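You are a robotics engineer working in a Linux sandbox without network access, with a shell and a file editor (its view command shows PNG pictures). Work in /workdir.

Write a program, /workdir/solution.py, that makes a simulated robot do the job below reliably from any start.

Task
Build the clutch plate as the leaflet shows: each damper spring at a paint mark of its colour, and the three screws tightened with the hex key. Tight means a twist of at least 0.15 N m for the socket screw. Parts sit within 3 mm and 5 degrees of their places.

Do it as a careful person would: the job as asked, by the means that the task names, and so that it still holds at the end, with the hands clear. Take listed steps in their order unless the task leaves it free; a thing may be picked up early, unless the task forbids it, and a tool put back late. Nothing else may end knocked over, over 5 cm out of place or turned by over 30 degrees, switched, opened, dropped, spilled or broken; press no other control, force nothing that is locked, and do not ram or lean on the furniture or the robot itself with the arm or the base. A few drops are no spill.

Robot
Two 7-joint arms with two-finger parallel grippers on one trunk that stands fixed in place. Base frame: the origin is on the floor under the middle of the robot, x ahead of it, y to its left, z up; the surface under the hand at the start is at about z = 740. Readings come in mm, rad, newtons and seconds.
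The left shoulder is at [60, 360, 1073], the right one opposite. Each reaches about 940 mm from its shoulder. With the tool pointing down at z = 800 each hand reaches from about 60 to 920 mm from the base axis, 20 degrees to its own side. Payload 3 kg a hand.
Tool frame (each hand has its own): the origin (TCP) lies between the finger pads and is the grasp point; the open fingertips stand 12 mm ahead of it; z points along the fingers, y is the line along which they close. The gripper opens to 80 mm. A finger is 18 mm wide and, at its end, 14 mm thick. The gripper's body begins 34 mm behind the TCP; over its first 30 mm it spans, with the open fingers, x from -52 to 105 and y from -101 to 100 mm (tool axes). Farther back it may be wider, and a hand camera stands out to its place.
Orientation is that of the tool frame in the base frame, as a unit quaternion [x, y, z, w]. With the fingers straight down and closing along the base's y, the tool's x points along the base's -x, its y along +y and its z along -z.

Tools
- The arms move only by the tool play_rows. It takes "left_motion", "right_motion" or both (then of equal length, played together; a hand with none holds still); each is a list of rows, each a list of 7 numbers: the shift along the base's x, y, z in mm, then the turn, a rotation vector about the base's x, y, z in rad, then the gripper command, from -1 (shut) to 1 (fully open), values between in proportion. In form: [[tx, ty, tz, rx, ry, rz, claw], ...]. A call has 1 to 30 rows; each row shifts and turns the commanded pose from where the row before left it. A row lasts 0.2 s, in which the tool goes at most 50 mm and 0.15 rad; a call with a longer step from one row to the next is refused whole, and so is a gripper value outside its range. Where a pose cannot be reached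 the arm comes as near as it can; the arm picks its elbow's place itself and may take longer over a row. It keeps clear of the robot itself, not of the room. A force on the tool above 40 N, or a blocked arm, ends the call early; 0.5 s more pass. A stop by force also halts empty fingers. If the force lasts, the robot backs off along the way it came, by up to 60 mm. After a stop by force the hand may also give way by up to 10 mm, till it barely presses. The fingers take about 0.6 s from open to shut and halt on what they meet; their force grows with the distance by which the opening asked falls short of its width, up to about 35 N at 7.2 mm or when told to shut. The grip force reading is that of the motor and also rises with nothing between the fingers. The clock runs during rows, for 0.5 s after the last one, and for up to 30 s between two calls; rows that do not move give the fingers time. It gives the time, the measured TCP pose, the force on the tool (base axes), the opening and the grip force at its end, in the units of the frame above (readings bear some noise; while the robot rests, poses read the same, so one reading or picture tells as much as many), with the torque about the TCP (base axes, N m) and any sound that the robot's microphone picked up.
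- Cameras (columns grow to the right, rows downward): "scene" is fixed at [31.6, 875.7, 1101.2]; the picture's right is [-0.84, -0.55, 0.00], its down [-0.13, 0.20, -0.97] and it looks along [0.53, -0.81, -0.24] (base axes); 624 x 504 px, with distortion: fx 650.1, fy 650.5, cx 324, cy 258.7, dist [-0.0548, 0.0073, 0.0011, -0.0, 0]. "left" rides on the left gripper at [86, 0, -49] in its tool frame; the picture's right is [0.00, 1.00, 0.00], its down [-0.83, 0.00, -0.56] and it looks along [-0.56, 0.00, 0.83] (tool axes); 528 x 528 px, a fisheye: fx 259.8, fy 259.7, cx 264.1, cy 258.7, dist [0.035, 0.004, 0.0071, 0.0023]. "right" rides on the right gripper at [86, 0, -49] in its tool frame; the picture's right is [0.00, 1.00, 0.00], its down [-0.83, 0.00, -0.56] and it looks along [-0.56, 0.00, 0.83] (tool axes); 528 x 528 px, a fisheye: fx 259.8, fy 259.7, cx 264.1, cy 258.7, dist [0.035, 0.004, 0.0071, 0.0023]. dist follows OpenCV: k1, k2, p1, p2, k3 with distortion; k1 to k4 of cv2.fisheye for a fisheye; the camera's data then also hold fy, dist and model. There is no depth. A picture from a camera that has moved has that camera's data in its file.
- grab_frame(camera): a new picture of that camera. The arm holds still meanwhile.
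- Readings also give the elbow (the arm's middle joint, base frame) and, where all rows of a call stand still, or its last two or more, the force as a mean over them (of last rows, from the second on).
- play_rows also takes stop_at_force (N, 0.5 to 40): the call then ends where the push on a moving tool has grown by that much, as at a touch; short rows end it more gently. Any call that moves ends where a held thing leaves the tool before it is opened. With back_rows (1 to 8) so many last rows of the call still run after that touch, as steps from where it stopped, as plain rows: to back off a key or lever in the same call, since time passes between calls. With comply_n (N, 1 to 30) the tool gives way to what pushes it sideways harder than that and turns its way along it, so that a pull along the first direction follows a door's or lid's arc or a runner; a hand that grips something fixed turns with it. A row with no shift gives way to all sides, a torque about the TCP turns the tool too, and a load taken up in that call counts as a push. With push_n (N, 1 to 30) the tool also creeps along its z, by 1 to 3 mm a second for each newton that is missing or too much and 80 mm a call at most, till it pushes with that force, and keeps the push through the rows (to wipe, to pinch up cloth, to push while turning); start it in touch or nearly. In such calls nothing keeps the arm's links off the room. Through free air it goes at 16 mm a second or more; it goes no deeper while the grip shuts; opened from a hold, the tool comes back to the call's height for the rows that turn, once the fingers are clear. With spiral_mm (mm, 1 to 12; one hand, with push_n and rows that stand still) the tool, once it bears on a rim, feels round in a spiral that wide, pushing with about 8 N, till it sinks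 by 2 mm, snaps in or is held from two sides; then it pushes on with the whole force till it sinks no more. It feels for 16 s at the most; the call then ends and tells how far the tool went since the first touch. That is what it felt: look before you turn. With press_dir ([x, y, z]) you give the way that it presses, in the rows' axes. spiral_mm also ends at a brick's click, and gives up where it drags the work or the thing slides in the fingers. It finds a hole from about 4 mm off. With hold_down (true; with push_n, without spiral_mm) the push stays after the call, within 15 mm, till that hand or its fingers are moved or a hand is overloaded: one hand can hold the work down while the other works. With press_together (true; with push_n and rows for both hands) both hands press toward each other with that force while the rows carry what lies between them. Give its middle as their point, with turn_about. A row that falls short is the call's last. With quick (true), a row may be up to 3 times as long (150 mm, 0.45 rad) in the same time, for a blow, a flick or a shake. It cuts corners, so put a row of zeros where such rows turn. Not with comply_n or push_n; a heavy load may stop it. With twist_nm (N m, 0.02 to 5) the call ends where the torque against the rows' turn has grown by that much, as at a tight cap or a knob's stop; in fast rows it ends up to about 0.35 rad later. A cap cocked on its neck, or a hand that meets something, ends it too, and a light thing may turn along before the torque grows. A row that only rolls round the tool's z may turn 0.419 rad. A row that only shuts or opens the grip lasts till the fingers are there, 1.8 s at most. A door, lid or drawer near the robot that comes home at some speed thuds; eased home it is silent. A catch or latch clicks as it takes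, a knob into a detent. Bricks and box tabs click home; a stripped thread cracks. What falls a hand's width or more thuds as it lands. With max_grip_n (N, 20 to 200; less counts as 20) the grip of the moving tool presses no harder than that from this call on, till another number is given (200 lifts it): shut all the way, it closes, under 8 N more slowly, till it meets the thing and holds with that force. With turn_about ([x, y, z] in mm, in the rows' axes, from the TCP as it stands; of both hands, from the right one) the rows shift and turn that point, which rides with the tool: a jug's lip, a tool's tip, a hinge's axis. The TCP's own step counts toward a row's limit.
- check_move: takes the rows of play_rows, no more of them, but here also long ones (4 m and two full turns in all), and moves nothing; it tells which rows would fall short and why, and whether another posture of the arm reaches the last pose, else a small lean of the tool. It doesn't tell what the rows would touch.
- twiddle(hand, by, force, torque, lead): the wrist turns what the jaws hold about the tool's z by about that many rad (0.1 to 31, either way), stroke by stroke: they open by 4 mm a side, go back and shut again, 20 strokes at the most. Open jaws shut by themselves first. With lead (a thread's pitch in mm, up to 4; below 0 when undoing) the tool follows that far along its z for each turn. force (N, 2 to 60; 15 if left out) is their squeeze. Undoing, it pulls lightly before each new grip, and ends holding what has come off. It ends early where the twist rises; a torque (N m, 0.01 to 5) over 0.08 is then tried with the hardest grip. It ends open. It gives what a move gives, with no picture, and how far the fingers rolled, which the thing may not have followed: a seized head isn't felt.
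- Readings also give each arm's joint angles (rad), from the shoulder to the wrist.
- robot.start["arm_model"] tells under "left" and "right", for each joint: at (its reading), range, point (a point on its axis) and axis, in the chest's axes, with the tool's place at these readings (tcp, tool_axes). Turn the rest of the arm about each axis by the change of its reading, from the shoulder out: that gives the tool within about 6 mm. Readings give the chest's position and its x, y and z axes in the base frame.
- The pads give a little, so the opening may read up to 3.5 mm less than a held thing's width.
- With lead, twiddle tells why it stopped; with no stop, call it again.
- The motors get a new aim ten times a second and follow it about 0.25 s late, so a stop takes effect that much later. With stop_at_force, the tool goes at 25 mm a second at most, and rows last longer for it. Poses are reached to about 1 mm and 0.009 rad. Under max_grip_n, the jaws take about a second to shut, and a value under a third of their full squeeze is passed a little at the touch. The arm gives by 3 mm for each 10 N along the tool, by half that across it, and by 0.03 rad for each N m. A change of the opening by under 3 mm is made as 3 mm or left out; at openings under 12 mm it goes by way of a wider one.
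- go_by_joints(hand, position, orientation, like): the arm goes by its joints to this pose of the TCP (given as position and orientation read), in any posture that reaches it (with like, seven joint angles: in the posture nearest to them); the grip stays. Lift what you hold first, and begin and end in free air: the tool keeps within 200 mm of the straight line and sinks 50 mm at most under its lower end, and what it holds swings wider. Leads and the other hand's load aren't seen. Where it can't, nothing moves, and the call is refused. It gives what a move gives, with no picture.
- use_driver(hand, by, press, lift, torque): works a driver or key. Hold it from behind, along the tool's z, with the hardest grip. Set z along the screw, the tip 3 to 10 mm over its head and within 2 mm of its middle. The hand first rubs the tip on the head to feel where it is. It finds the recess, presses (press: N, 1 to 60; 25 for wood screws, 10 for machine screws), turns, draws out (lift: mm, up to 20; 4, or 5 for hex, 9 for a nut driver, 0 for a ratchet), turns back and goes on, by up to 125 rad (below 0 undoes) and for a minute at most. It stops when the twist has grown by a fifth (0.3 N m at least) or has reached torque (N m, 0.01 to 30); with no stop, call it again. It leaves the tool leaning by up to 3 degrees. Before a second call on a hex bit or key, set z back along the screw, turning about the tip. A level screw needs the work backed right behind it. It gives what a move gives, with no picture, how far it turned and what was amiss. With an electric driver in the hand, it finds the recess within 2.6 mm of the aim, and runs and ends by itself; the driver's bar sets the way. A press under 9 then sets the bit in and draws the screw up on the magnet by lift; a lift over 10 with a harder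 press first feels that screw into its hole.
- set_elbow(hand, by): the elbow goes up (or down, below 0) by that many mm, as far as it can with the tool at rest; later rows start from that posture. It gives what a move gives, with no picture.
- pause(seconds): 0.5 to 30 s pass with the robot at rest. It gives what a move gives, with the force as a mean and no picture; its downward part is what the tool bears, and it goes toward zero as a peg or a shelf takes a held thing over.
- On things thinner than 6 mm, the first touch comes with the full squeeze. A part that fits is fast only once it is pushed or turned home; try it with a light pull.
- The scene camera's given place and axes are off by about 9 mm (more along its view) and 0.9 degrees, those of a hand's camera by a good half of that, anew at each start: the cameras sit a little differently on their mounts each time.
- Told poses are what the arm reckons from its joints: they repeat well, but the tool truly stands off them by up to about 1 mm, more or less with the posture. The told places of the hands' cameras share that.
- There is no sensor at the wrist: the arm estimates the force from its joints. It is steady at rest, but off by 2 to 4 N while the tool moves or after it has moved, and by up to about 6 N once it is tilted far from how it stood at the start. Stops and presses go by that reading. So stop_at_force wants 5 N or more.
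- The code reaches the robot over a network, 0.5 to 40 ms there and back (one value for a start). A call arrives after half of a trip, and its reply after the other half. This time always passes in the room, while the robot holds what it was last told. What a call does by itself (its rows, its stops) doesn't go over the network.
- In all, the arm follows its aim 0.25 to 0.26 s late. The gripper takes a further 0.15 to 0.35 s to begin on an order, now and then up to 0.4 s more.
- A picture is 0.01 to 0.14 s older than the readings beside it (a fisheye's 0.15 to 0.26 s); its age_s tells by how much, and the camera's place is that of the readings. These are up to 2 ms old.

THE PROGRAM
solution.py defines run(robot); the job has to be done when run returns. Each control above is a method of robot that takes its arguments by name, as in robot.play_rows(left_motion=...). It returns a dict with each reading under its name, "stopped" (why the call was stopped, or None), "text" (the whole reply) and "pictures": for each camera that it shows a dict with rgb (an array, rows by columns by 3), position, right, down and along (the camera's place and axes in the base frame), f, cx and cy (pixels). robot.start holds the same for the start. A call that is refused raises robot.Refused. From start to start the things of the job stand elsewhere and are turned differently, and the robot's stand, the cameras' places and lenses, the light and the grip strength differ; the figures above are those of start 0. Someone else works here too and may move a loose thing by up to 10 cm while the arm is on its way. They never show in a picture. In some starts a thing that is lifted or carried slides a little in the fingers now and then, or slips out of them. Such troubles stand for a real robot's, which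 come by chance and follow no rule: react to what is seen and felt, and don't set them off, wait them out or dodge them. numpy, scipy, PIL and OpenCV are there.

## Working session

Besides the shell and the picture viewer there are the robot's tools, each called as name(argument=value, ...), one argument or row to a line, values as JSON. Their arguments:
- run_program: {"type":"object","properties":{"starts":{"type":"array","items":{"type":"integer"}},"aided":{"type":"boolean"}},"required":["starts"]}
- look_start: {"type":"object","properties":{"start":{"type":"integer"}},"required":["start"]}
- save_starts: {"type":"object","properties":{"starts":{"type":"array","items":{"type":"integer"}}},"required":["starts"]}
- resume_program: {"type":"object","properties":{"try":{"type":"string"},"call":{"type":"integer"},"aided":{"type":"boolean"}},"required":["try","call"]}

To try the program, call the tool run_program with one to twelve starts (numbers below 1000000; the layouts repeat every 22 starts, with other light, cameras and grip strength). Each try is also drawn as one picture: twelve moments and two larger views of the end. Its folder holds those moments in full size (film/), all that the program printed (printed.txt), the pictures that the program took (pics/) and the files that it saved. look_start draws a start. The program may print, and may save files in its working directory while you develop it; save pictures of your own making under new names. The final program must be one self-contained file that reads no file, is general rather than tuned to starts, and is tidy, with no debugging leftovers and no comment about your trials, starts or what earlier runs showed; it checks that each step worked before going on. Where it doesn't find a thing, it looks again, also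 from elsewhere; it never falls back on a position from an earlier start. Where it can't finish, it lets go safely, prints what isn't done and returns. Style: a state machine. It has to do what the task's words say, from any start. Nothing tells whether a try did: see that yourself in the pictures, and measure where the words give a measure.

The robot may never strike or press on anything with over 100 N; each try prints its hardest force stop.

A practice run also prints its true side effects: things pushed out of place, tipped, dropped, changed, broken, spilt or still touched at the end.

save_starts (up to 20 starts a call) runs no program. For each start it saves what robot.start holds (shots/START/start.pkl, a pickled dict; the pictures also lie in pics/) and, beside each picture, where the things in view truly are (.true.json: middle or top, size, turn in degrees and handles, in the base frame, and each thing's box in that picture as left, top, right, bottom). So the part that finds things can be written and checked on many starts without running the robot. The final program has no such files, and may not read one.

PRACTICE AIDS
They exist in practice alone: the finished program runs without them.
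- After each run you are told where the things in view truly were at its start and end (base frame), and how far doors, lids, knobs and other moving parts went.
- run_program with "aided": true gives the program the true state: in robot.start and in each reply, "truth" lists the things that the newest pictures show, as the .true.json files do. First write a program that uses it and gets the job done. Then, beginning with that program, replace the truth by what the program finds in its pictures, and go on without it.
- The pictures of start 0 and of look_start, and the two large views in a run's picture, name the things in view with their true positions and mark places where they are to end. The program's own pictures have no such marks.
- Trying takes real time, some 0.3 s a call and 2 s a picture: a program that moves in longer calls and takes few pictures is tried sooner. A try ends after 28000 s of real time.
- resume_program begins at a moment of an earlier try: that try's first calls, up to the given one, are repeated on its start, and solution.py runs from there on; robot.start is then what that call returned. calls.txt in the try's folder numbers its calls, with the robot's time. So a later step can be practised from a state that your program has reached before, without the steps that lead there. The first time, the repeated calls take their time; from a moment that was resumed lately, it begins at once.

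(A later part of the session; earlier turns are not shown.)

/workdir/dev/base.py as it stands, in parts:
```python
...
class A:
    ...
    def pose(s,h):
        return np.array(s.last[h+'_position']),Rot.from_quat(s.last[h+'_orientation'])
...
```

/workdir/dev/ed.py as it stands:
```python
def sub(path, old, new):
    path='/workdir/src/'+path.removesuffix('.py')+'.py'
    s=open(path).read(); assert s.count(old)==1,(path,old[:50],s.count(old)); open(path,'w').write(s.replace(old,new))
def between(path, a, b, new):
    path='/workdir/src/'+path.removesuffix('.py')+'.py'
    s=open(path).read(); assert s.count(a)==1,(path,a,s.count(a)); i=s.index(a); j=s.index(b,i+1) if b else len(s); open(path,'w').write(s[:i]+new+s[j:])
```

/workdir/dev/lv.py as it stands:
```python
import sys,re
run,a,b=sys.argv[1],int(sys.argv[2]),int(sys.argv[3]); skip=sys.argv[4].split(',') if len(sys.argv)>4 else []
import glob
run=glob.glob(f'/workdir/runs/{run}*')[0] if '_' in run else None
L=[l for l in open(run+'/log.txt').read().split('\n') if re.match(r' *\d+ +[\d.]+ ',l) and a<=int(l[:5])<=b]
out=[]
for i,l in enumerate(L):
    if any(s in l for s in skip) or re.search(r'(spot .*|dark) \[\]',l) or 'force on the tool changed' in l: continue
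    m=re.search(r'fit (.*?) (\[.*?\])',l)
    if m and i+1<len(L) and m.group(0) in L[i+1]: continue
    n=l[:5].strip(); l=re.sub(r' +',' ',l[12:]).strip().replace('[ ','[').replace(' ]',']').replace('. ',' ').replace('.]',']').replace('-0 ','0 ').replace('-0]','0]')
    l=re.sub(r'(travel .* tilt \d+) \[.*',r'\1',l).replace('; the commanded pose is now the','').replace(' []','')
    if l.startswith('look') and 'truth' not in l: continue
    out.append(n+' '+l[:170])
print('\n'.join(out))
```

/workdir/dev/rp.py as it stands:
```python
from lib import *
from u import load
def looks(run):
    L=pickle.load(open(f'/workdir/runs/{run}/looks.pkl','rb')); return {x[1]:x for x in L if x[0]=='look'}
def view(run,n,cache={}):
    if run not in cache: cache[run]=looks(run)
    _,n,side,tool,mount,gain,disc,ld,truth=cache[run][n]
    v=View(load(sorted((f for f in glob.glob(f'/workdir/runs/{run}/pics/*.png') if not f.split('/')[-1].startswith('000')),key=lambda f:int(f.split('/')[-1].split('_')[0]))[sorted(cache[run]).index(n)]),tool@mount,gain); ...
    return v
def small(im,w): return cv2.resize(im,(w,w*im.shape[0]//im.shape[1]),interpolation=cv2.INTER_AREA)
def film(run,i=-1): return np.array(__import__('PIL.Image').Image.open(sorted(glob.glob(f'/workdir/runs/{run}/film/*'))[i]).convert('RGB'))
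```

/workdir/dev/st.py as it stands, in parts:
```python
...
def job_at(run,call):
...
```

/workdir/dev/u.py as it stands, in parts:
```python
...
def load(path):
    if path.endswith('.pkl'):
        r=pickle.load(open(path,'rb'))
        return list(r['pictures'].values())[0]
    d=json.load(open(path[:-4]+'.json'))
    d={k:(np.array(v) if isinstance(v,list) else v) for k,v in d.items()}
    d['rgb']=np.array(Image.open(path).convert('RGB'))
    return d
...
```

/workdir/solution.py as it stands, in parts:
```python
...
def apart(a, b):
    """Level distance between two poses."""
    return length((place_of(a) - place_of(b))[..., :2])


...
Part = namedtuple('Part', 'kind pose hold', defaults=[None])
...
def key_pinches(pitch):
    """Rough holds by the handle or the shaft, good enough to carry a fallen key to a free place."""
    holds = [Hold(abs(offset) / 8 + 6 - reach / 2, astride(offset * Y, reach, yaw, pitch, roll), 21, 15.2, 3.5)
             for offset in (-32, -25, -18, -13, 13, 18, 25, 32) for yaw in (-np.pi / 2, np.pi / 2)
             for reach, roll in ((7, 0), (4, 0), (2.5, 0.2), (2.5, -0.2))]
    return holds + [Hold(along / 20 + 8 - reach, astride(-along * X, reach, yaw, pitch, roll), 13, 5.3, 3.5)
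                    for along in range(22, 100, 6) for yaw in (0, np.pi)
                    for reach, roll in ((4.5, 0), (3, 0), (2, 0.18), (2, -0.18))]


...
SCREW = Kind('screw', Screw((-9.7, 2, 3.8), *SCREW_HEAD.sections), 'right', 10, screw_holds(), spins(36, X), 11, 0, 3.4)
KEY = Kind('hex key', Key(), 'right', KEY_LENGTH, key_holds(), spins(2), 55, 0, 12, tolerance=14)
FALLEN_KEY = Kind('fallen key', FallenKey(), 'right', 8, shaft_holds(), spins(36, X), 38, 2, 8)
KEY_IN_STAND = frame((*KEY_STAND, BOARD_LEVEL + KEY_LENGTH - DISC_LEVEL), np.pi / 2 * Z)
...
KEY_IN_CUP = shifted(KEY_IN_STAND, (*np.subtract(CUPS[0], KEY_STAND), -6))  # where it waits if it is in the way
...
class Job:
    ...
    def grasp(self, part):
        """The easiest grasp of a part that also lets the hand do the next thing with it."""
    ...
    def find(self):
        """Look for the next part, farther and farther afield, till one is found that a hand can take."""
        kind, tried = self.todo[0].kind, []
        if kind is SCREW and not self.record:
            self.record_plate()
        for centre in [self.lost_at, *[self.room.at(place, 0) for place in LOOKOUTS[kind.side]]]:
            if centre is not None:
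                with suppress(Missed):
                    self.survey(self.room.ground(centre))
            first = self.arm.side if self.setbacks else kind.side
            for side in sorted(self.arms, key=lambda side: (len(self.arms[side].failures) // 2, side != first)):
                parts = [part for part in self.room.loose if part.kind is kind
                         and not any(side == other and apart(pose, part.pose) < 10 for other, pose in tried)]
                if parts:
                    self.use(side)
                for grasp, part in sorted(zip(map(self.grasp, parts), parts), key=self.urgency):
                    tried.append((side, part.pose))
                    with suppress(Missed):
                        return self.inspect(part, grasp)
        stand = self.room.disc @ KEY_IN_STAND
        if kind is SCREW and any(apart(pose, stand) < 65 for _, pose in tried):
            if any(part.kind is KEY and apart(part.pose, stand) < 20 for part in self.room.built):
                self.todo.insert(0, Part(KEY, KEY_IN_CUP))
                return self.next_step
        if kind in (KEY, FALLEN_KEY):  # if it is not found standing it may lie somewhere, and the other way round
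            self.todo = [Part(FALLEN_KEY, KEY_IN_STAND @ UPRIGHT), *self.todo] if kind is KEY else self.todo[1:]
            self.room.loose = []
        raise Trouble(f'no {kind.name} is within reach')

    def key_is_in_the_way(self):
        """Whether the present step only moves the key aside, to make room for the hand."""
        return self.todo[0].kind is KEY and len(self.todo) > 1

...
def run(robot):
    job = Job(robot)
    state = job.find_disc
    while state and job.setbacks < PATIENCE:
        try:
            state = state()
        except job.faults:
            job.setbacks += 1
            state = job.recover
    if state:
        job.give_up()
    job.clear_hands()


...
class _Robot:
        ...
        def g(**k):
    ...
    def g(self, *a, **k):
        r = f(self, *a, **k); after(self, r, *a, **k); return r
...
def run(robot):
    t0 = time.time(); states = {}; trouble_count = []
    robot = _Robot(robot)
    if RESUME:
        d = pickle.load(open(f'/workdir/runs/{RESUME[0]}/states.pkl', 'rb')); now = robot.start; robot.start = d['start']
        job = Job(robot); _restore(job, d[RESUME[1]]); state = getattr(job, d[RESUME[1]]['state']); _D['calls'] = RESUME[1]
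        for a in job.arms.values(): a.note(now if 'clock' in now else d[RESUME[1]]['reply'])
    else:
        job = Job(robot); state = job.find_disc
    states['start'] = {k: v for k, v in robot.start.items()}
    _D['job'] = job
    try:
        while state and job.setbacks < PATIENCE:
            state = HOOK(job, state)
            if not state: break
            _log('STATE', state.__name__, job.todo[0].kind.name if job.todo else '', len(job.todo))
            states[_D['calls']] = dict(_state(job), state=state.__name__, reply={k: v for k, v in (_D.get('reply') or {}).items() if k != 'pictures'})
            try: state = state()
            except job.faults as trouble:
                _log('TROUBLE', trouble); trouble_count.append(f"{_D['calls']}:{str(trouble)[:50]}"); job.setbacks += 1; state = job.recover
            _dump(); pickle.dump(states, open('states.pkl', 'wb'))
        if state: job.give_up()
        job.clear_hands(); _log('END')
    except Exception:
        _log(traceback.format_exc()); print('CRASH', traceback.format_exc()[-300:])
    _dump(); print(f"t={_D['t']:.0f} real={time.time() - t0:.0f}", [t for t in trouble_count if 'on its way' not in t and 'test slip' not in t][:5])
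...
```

```bash
cd /workdir/dev; python3 lv.py 033_start334 160 200 "pause,grab" | cut -c1-170 | grep -v travel; echo ...; python3 lv.py 033_start334 415 500 "pause,grab" | cut -c1-170 | grep -v travel; echo ...;  python3 lv.py 033_start334 615 690 "pause,grab" | cut -c1-170 | grep -v travel
```

```text
162 look right [555.9 -32.6 899.7] w 14.6 truth-load [0.1 0.6 -52.9] y0.0 t1
162 fit KEY_HANDLE [162] q=0.40 [556.8 -32.6 896.3] d [0.9 0 0] deg [0 0 0]
162 fit KEY_SHAFT [162] q=0.90 [556.8 -32.6 896.3] d [0 0 0] deg [0 -0.4 1]
162 fit KEY_HANDLE [162] q=0.40 [556.7 -32.6 896.3] d [-0.1 0 0] deg [0 0 0]
162 fit KEY_SHAFT [162] q=0.90 [556.7 -32.6 896.3] d [0 0 0] deg [0 0.1 0]
162 key tip in tool [0.1 -20.3 109.5] handle [0.8 -0.6 3.3] err [0.4 0.1 -49.3] [([532.0, 9.0, 793.0], -71.0, 0), ([556.0, -32.0, 847.0], 0.0, 1)]
162 STATE place hex key 4
167 look right [355.5 -109.7 913.2] w 14.6 truth-load [-0.5 0.5 -49.8] y-90.0 t1
167 fit KEY_HANDLE [167] q=0.21 [355.5 -110.4 909.8] d [0 0 0] deg [0 0 0]
167 fit KEY_SHAFT [167] q=0.94 [355.5 -110.4 909.8] d [0 0 0] deg [0 -0.1 0]
167 fit KEY_HANDLE [167] q=0.24 [355.5 -110.4 909.8] d [0 0.1 0] deg [0 0 0]
167 fit KEY_SHAFT [167] q=0.94 [355.5 -110.4 909.8] d [0 0 0] deg [0 0.1 0]
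167 key tip in tool [0 -20.3 109.5] handle [0.7 -0.6 3.3] err [0 1.3 -49.8] [([532.0, 9.0, 793.0], -71.0, 0), ([355.0, -110.0, 860.0], -90.0, 1)]
167 fit MARKS [167] q=0.54 [498.4 69.6 778.3] d [0.5 -0.2 0] deg [0 0 0]
169 feel [355.9 -109.3 857.2] off [0 0.1 5.8] F [0.2, 0.7, 0.2] w 14.6
170 grip right 20.6 -> 20.5
171 STATE find hex key 4
175 spot hex key [(0.69, [354.0, -89.0])]
175 loose [([354.0, -89.0, 860.0], 0)]
178 spot hex key [(0.73, [356.0, -89.0])]
178 loose [([356.0, -89.0, 860.0], 0)]
184 fit hex key [178, 181, 184] q=0.59 [355.6 -87.8 857.4] d [0.1 0.2 0] deg [0 0 0]
184 fit hex key [184] q=0.73 [355.9 -88.2 857.4] d [0.4 -0.4 0] deg [0 0 0]
184 STATE next_step screw 3
184 STATE find screw 3
187 dark [(0.82, [371.0, -148.0]), (0.73, [401.0, -181.0]), (0.58, [358.0, -102.0])]
195 fit screw [187, 190, 195] q=0.70 [372.8 -149.5 758.7] d [0 0.1 0] deg [0 0 0]
195 fit screw [195] q=0.65 [372.4 -150 758.1] d [-0.4 -0.5 -0.5] deg [0 0 0]
195 MISSED the screw cannot be grasped there
199 dark [(0.73, [429.0, -220.0]), (0.68, [400.0, -199.0]), (0.64, [424.0, -173.0])]
199 MISSED the screw is not where it was seen
...
415 fit SCREW_HEAD [415] q=0.96 [532.8 130 794.1] d [-0.2 -0.4 0] deg [0 0 0]
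415 STATE next_step screw 2
415 STATE find screw 2
419 dark [(0.71, [445.0, -197.0]), (0.71, [427.0, -215.0]), (0.69, [402.0, -181.0]), (0.69, [405.0, -209.0])]
419 MISSED the screw is not where it was seen
422 dark [(0.72, [424.0, -218.0]), (0.71, [442.0, -201.0]), (0.68, [397.0, -185.0]), (0.68, [400.0, -207.0]), (0.67, [420.0, -171.0])]
431 fit screw [422, 426, 431] q=0.40 [395.5 -190.1 773.8] d [0.3 -0.2 0.7] deg [0 -0.8 0.8]
431 MISSED what was sighted is no screw
434 dark [(0.79, [381.0, -253.0]), (0.74, [424.0, -221.0]), (0.71, [445.0, -202.0]), (0.69, [403.0, -211.0]), (0.68, [400.0, -188.0]), (0.64, [423.0, -173.0])]
442 fit screw [434, 437, 442] q=0.28 [415.2 -219.1 759.7] d [0.1 -0.1 -0.1] deg [0 0.3 1.6]
442 MISSED what was sighted is no screw
445 dark [(0.79, [425.0, -220.0])]
445 MISSED the screw is not where it was seen
449 dark [(0.74, [426.0, -218.0]), (0.71, [447.0, -196.0]), (0.68, [400.0, -191.0]), (0.66, [423.0, -172.0])]
458 fit screw [449, 453, 458] q=0.19 [449.1 -188.6 759.3] d [0.3 -1.5 -1] deg [0 16.6 -2.8]
458 MISSED what was sighted is no screw
461 dark [(0.78, [380.0, -254.0]), (0.76, [423.0, -221.0]), (0.71, [444.0, -201.0]), (0.69, [402.0, -210.0]), (0.68, [399.0, -188.0])]
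470 fit screw [461, 465, 470] q=0.19 [421.8 -217.6 760.6] d [-0.4 -0.8 0.5] deg [0 8.3 -4.5]
470 MISSED what was sighted is no screw
474 dark [(0.81, [526.0, 40.0]), (0.8, [502.0, 40.0]), (0.78, [378.0, -255.0]), (0.74, [429.0, -221.0]), (0.73, [448.0, -203.0]), (0.7, [400.0, -183.0]), (0.7, [403.0, -2
477 dark [(0.74, [430.0, -220.0]), (0.69, [400.0, -193.0]), (0.64, [424.0, -173.0])]
477 MISSED the screw is not where it was seen
481 dark [(0.74, [429.0, -215.0]), (0.71, [445.0, -196.0]), (0.68, [400.0, -182.0])]
481 MISSED the screw is not where it was seen
484 dark [(0.74, [423.0, -218.0]), (0.7, [400.0, -206.0])]
493 fit screw [484, 488, 493] q=0.25 [397.2 -199.9 769.7] d [-0.2 -0.8 -0.1] deg [0 8.6 0.2]
493 MISSED what was sighted is no screw
496 dark [(0.78, [381.0, -253.0]), (0.75, [426.0, -220.0]), (0.71, [447.0, -197.0]), (0.67, [400.0, -188.0]), (0.64, [426.0, -173.0])]
...
615 look right [555.3 -32.1 895.5] w 14.8 truth-load [-0.5 0.1 -49.6] y0.0 t0
615 fit KEY_HANDLE [615] q=0.47 [556.5 -32.1 895.7] d [0 0 0] deg [0 0 0]
615 fit KEY_SHAFT [615] q=0.90 [556.5 -32.1 895.7] d [0 0 0] deg [0 0.1 0]
615 fit KEY_HANDLE [615] q=0.52 [556.5 -32.1 895.7] d [0 0 0] deg [0 0 0]
615 fit KEY_SHAFT [615] q=0.90 [556.5 -32.1 895.7] d [0 0 0] deg [0 0 0]
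615 key tip in tool [-12 -13 106.3] handle [1.2 0 0] err [0.6 -0.1 -49.7] [([532.0, 9.0, 793.0], -71.0, 0), ([532.0, 130.0, 794.0], -133.0, 0), ([556.0, -32.0, 846.0], 0.
615 STATE place hex key 3
620 look right [355.1 -108.7 909.2] w 14.8 truth-load [-0.1 -0.1 -49.4] y-91.0 t0
620 fit KEY_HANDLE [620] q=0.42 [355.1 -110 909.4] d [0 -0.1 0] deg [0 0 0]
620 fit KEY_SHAFT [620] q=0.92 [355.1 -110 909.4] d [0 0 0] deg [0 -0.1 0]
620 fit KEY_HANDLE [620] q=0.40 [355.1 -110 909.4] d [0 0 0] deg [0 0 0]
620 fit KEY_SHAFT [620] q=0.92 [355.1 -110 909.4] d [0 0 0] deg [0 0 0]
620 key tip in tool [-12.1 -13 106.3] handle [1.3 0 0] err [0 0.1 -49.4] [([532.0, 9.0, 793.0], -71.0, 0), ([532.0, 130.0, 794.0], -133.0, 0), ([355.0, -110.0, 860.0], -9
620 fit MARKS [620] q=0.45 [498.4 69.4 778.3] d [0.6 -0.4 0] deg [0 0 0]
622 feel [355.9 -108.9 853.6] off [0.4 -0.4 6] F [-0.2, 1.2, 2.6] w 14.8
623 grip right 20.8 -> 20.8
624 STATE find hex key 3
628 spot hex key [(0.71, [348.0, -129.0])]
628 loose [([348.0, -129.0, 860.0], 0)]
631 spot hex key [(0.7, [350.0, -129.0])]
631 loose [([350.0, -129.0, 860.0], 0)]
637 fit hex key [631, 634, 637] q=0.67 [349.1 -130 858.3] d [0 -0.3 0] deg [0 0 0]
637 fit hex key [637] q=0.83 [349 -130 858.3] d [-0.1 0 0.1] deg [0 0 0]
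637 STATE next_step screw 2
637 STATE find screw 2
640 dark [(0.6, [317.0, 178.0])]
649 fit screw [640, 644, 649] q=0.31 [317.2 177.2 757.1] d [0.6 1 -1.6] deg [0 -0.7 3.1]
649 MISSED what was sighted is no screw
653 dark [(0.77, [378.0, -252.0]), (0.75, [424.0, -220.0]), (0.71, [442.0, -204.0]), (0.69, [397.0, -190.0]), (0.69, [400.0, -210.0]), (0.66, [420.0, -174.0])]
661 fit screw [653, 656, 661] q=0.30 [418.3 -219 759.9] d [0.5 0 -1.6] deg [0 -4.6 -2.2]
661 MISSED what was sighted is no screw
665 dark [(0.79, [379.0, -253.0]), (0.73, [423.0, -222.0]), (0.71, [445.0, -201.0]), (0.68, [399.0, -192.0]), (0.65, [421.0, -174.0])]
673 fit screw [665, 668, 673] q=0.22 [419.5 -218.8 761.2] d [0 0.1 -0.3] deg [0 1.5 -1.9]
673 MISSED what was sighted is no screw
677 dark [(0.78, [425.0, -222.0]), (0.78, [377.0, -256.0])]
685 fit screw [677, 680, 685] q=0.64 [378.7 -254.3 758.7] d [0.1 0.2 0] deg [0 0 0]
685 fit screw [685] q=0.83 [378.1 -255.7 756.8] d [-0.6 -1.3 -1.9] deg [0 0 0]
685 aim screw [378.7 -254.3 758.7] axis [-139 1.1] cost 28.2 hold 66 11.0 slant 17 truth [([378.0, -254.0, 758.0], 89)]
685 STATE pick screw 2
686 grip right 28 -> 27.8
```

View /workdir/runs/033_start334/film.png

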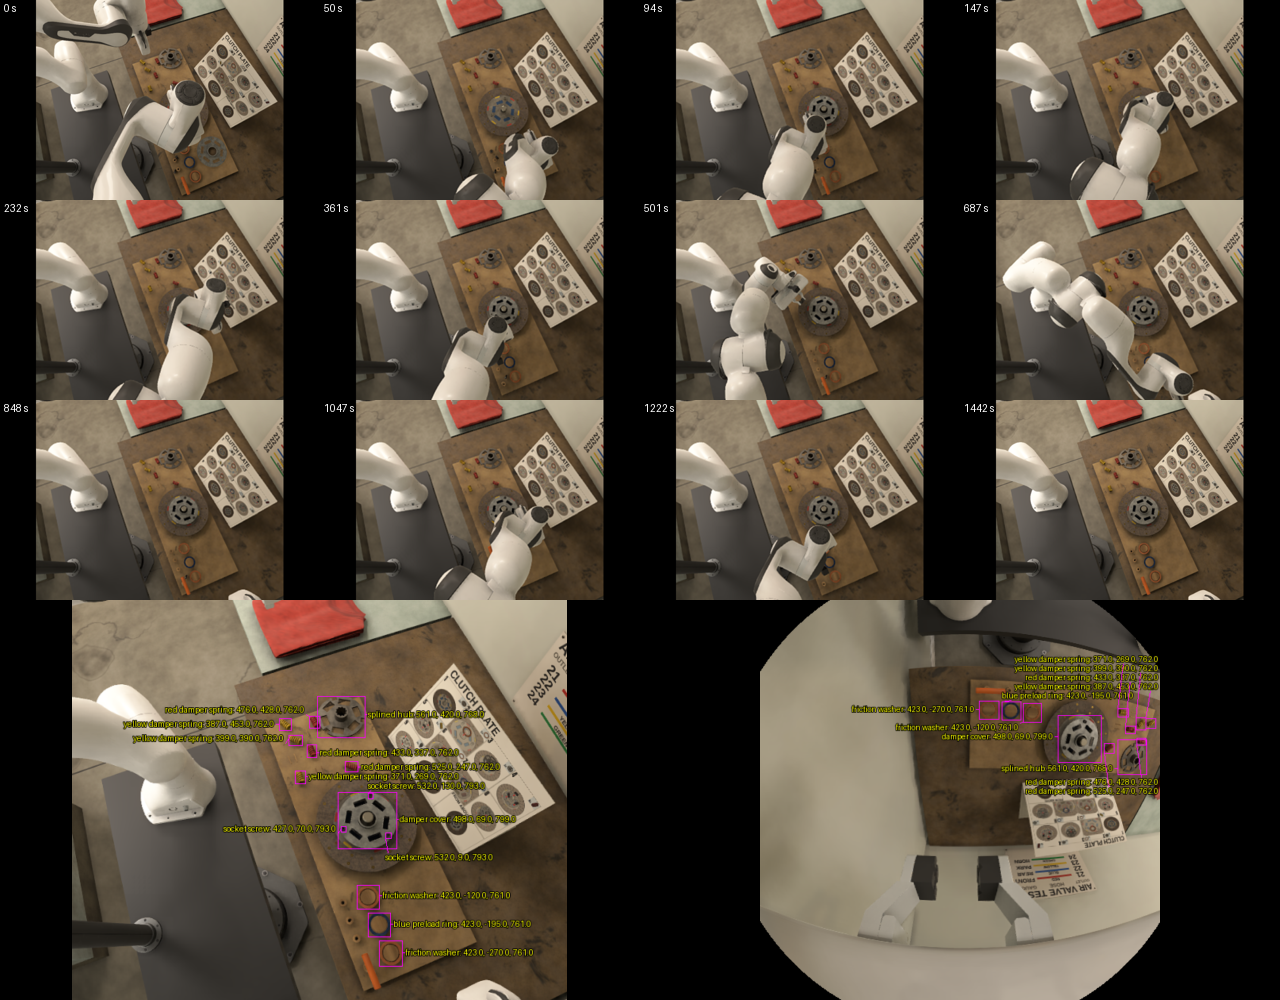

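```bash
cd /workdir/dev; cat ../runs/030_start311/printed.txt | cut -c1-600; grep -E "TROUBLE|MISSED|!" ../runs/030_start311/log.txt | cut -c1-170 | head -14; echo; python3 lv.py 032_start321 895 925 "pause,grab" | cut -c1-230
```

```text
Not in place: preload ring, cover, screw, screw, screw, hex key. Screws put in but not tightened: 0
t=612 real=3843 ['384:the preload ring does not go in', '432:no preload ring is within reach']
  58   73.6    ! play_rows stopped in row 6 (right hand): the force on the tool changed by as much as was asked; the  []
  95  123.1    ! play_rows stopped in row 6 (left hand): the force on the tool changed by as much as was asked; the c []
 124  155.3    ! play_rows stopped in row 6 (left hand): the force on the tool changed by as much as was asked; the c []
 152  188.4    ! play_rows stopped in row 6 (left hand): the force on the tool changed by as much as was asked; the c []
 184  227.9    ! play_rows stopped in row 6 (left hand): the force on the tool changed by as much as was asked; the c []
 212  262.0    ! play_rows stopped in row 6 (left hand): the force on the tool changed by as much as was asked; the c []
 241  294.6    ! play_rows stopped in row 6 (left hand): the force on the tool changed by as much as was asked; the c []
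 270  331.4    ! play_rows stopped in row 6 (left hand): the force on the tool changed by as much as was asked; the c []
 305  381.6    ! play_rows stopped in row 6 (right hand): the force on the tool changed by as much as was asked; the  []
 329  406.7    ! play_rows stopped in row 9 (right hand): the held thing left the tool; the commanded pose is now the []
 332  409.6    ! play_rows stopped in row 5 (right hand): the force on the tool changed by as much as was asked; the  []
 335  412.2    ! play_rows stopped in row 3 (right hand): the force on the tool changed by as much as was asked; the  []
 338  415.1    ! play_rows stopped in row 4 (right hand): the force on the tool changed by as much as was asked; the  []
 341  417.9    ! play_rows stopped in row 4 (right hand): the force on the tool changed by as much as was asked; the  []

895 grip right 0 -> 12.2
896 turn 4.38 off [0.1 -0.3 -0.3] z 812.4 F [2.0, 1.8, 1.3] M [-0.17, 0.25, -0.01] w 12.2 q7 1.35 True
897 grip right 20 -> 20.0
898 turn -4.38 off [-0.1 -0.1 -0.4] z 812.3 F [1.2, 0.9, 1.5] M [-0.08, 0.06, 0.0] w 20.0 q7 -2.58 True
899 grip right 0 -> 11.6
900 turn 4.38 off [0.1 -0.1 -0.4] z 811.4 F [1.4, 1.5, 1.9] M [0.02, 0.17, 0.08] w 11.6 q7 1.34 True
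901 grip right 20 -> 19.7
902 turn -4.38 off [0 -0.2 -0.7] z 811.1 F [0.6, 1.7, 2.2] M [-0.17, 0.07, 0.05] w 19.7 q7 -2.54 True
903 grip right 0 -> 11.6
904 turn 4.38 off [0.1 0 -0.8] z 810.1 F [1.0, 1.8, 0.6] M [-0.01, 0.13, -0.04] w 11.6 q7 1.34 True
905 grip right 20 -> 19.4
906 turn -4.38 off [0.5 -0.3 -1] z 809.9 F [1.1, 2.1, 0.1] M [-0.17, 0.27, 0.01] w 19.4 q7 -2.57 True
907 grip right 0 -> 11.9
908 turn 4.38 off [-0.2 0.3 -0.9] z 809.2 F [1.3, 0.7, 5.2] M [-0.17, 0.16, 0.03] w 11.9 q7 1.34 True
909 grip right 20 -> 20.0
910 turn -4.38 off [0.4 -0.4 -1.6] z 808.5 F [1.4, 0.9, 0.9] M [-0.05, 0.14, -0.07] w 20.0 q7 -2.55 True
911 grip right 0 -> 12.4
912 turn 4.38 off [0 0.2 -1.3] z 807.9 F [1.2, 2.3, 0.3] M [-0.28, 0.3, -0.04] w 12.4 q7 1.33 True
913 grip right 20 -> 20.2
914 STATE run_down screw 2
915 grip right 0 -> 0.0
916 travel right [377.7 -80 830.3] yaw -60 tilt 0
917 ! play_rows stopped in row 6 (right hand): the force on the tool passed its limit at 40 N (the reading
917 feel [377.7 -80 812.3] off [0.1 -0.2 4.2] F [0.8, 1.6, 1.8] w 10.0
918 pat -1.8
919 grip right 20 -> 20.0
921 fit SCREW_HEAD [921] q=0.82 [377.6 -80.5 794.5] d [-0.1 -0.5 0] deg [0 0 0]
921 STATE next_step hex key 1
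921 STATE find hex key 1
922 travel right [360.8 -431.5 956.4] yaw 0 tilt 0
924 spot hex key [(0.72, [303.0, -430.0])]
924 fit hex key [924] q=0.75 [303 -430.2 860.3] d [0.5 -0.4 0] deg [0 0 -1.8]
924 aim hex key [303 -430.2 860.3] axis [89.9 0] cost 13.0 hold 13 1.5 slant 22 truth
924 STATE pick hex key 1
925 grip right 34 -> 34.0
```

```bash
cd /workdir/dev; export OMP_NUM_THREADS=1; cat > e3.py <<'E'
from ed import *
sub('d_parts',"pitch, roll), 21, 15.2, 3.5)","pitch, roll), 22, 15.2, 3.5)")
sub('h_job',"""        except job.faults:
            job.setbacks += 1""","""        except job.faults as trouble:
            print('Setback:', trouble)
            job.setbacks += 1""")
sub('h_job',"""        stand = self.room.disc @ KEY_IN_STAND
        if kind is SCREW and any(apart(pose, stand) < 65 for _, pose in tried):
            if any(part.kind is KEY and apart(part.pose, stand) < 20 for part in self.room.built):
                self.todo.insert(0, Part(KEY, KEY_IN_CUP))
                return self.next_step
""","""        if kind is SCREW and any(self.is_beside_key(pose) for _, pose in tried):
            self.todo.insert(0, Part(KEY, KEY_IN_CUP))
            return self.next_step
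""")
sub('h_job',"""    def key_is_in_the_way(self):""","""    def is_beside_key(self, pose):
        \"\"\"Whether the key stands in its stand and leaves the hand little room at this pose.\"\"\"
        stand = self.room.disc @ KEY_IN_STAND
        return apart(pose, stand) < 65 and any(apart(part.pose, stand) < 20 for part in self.room.built)

    def key_is_in_the_way(self):""")
E
python3 e3.py; cd ..; cp -r src dev/src_v12; cat src/[a-z]_*.py > solution.py; cp solution.py dev/final_v12.py; python3 -c "import solution; print(solution.run)"; python3 -m pyflakes solution.py 2>&1 | head; wc -l solution.py; awk 'length>130' solution.py | wc -l; grep -nE "open\(|pickle|truth|HOOK|RESUME|_log|time\.|print\(|trial|start [0-9]" solution.py
python3 - <<'E'
import ast,re
s=open('/workdir/solution.py').read(); t=ast.parse(s)
names={n.name for n in ast.walk(t) if isinstance(n,(ast.FunctionDef,ast.ClassDef))}|{x.id for n in t.body if isinstance(n,ast.Assign) for y in n.targets for x in ast.walk(y) if isinstance(x,ast.Name)}
print('used once:',[n for n in names if len(re.findall(r'\b'+n+r'\b',s))<2])
import builtins
defined=names|set(dir(builtins))|{a.asname or a.name for n in t.body if isinstance(n,(ast.Import,ast.ImportFrom)) for a in n.names}|{n.id for n in ast.walk(t) if isinstance(n,ast.Name) and isinstance(n.ctx,ast.Store)}|{n.arg for n in ast.walk(t) if isinstance(n,ast.arg)}|{n.name for n in ast.walk(t) if isinstance(n,ast.ExceptHandler)}
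print('undefined:',{n.id for n in ast.walk(t) if isinstance(n,ast.Name)}-defined)
E
cd dev; cat > t114.py <<'E'
from st import *
for run,n in (('032_start312',732),('032_start313',732)):
    j=job_at(run,n); print(run,j.is_beside_key(pickle.load(open(f'/tmp/{run}.pkl','rb'))),j.is_beside_key(j.room.disc),j.key_is_in_the_way())
for run,n in (('032_start315',913),('032_start320',789)):
    j=job_at(run,n); j.room.loose=[]; j.arm=j.arms['right']; j.arm.failures=[]; g=j.grasp(Part(FALLEN_KEY,pickle.load(open(f'/tmp/{run}.pkl','rb')))); print(run,g.cost)
E
timeout 120 python3 t114.py
```

```text
<function run at 0x7f24b4bd4040>
python3.13: No module named pyflakes
1891 solution.py
0
212:            trial = moved(start, spread @ (change + extra))
213:            return np.concatenate([dot(view.project(carry(trial, points)) - edges, ways)
1850:        print('Not in place:', ', '.join(undone) + '.', 'Screws put in but not tightened:', len(self.untightened))
1886:            print('Setback:', trouble)
used once: []
undefined: set()
032_start312 True False False
032_start313 True False False
032_start315 21.791236456850747
032_start320 23.200708907590375
```

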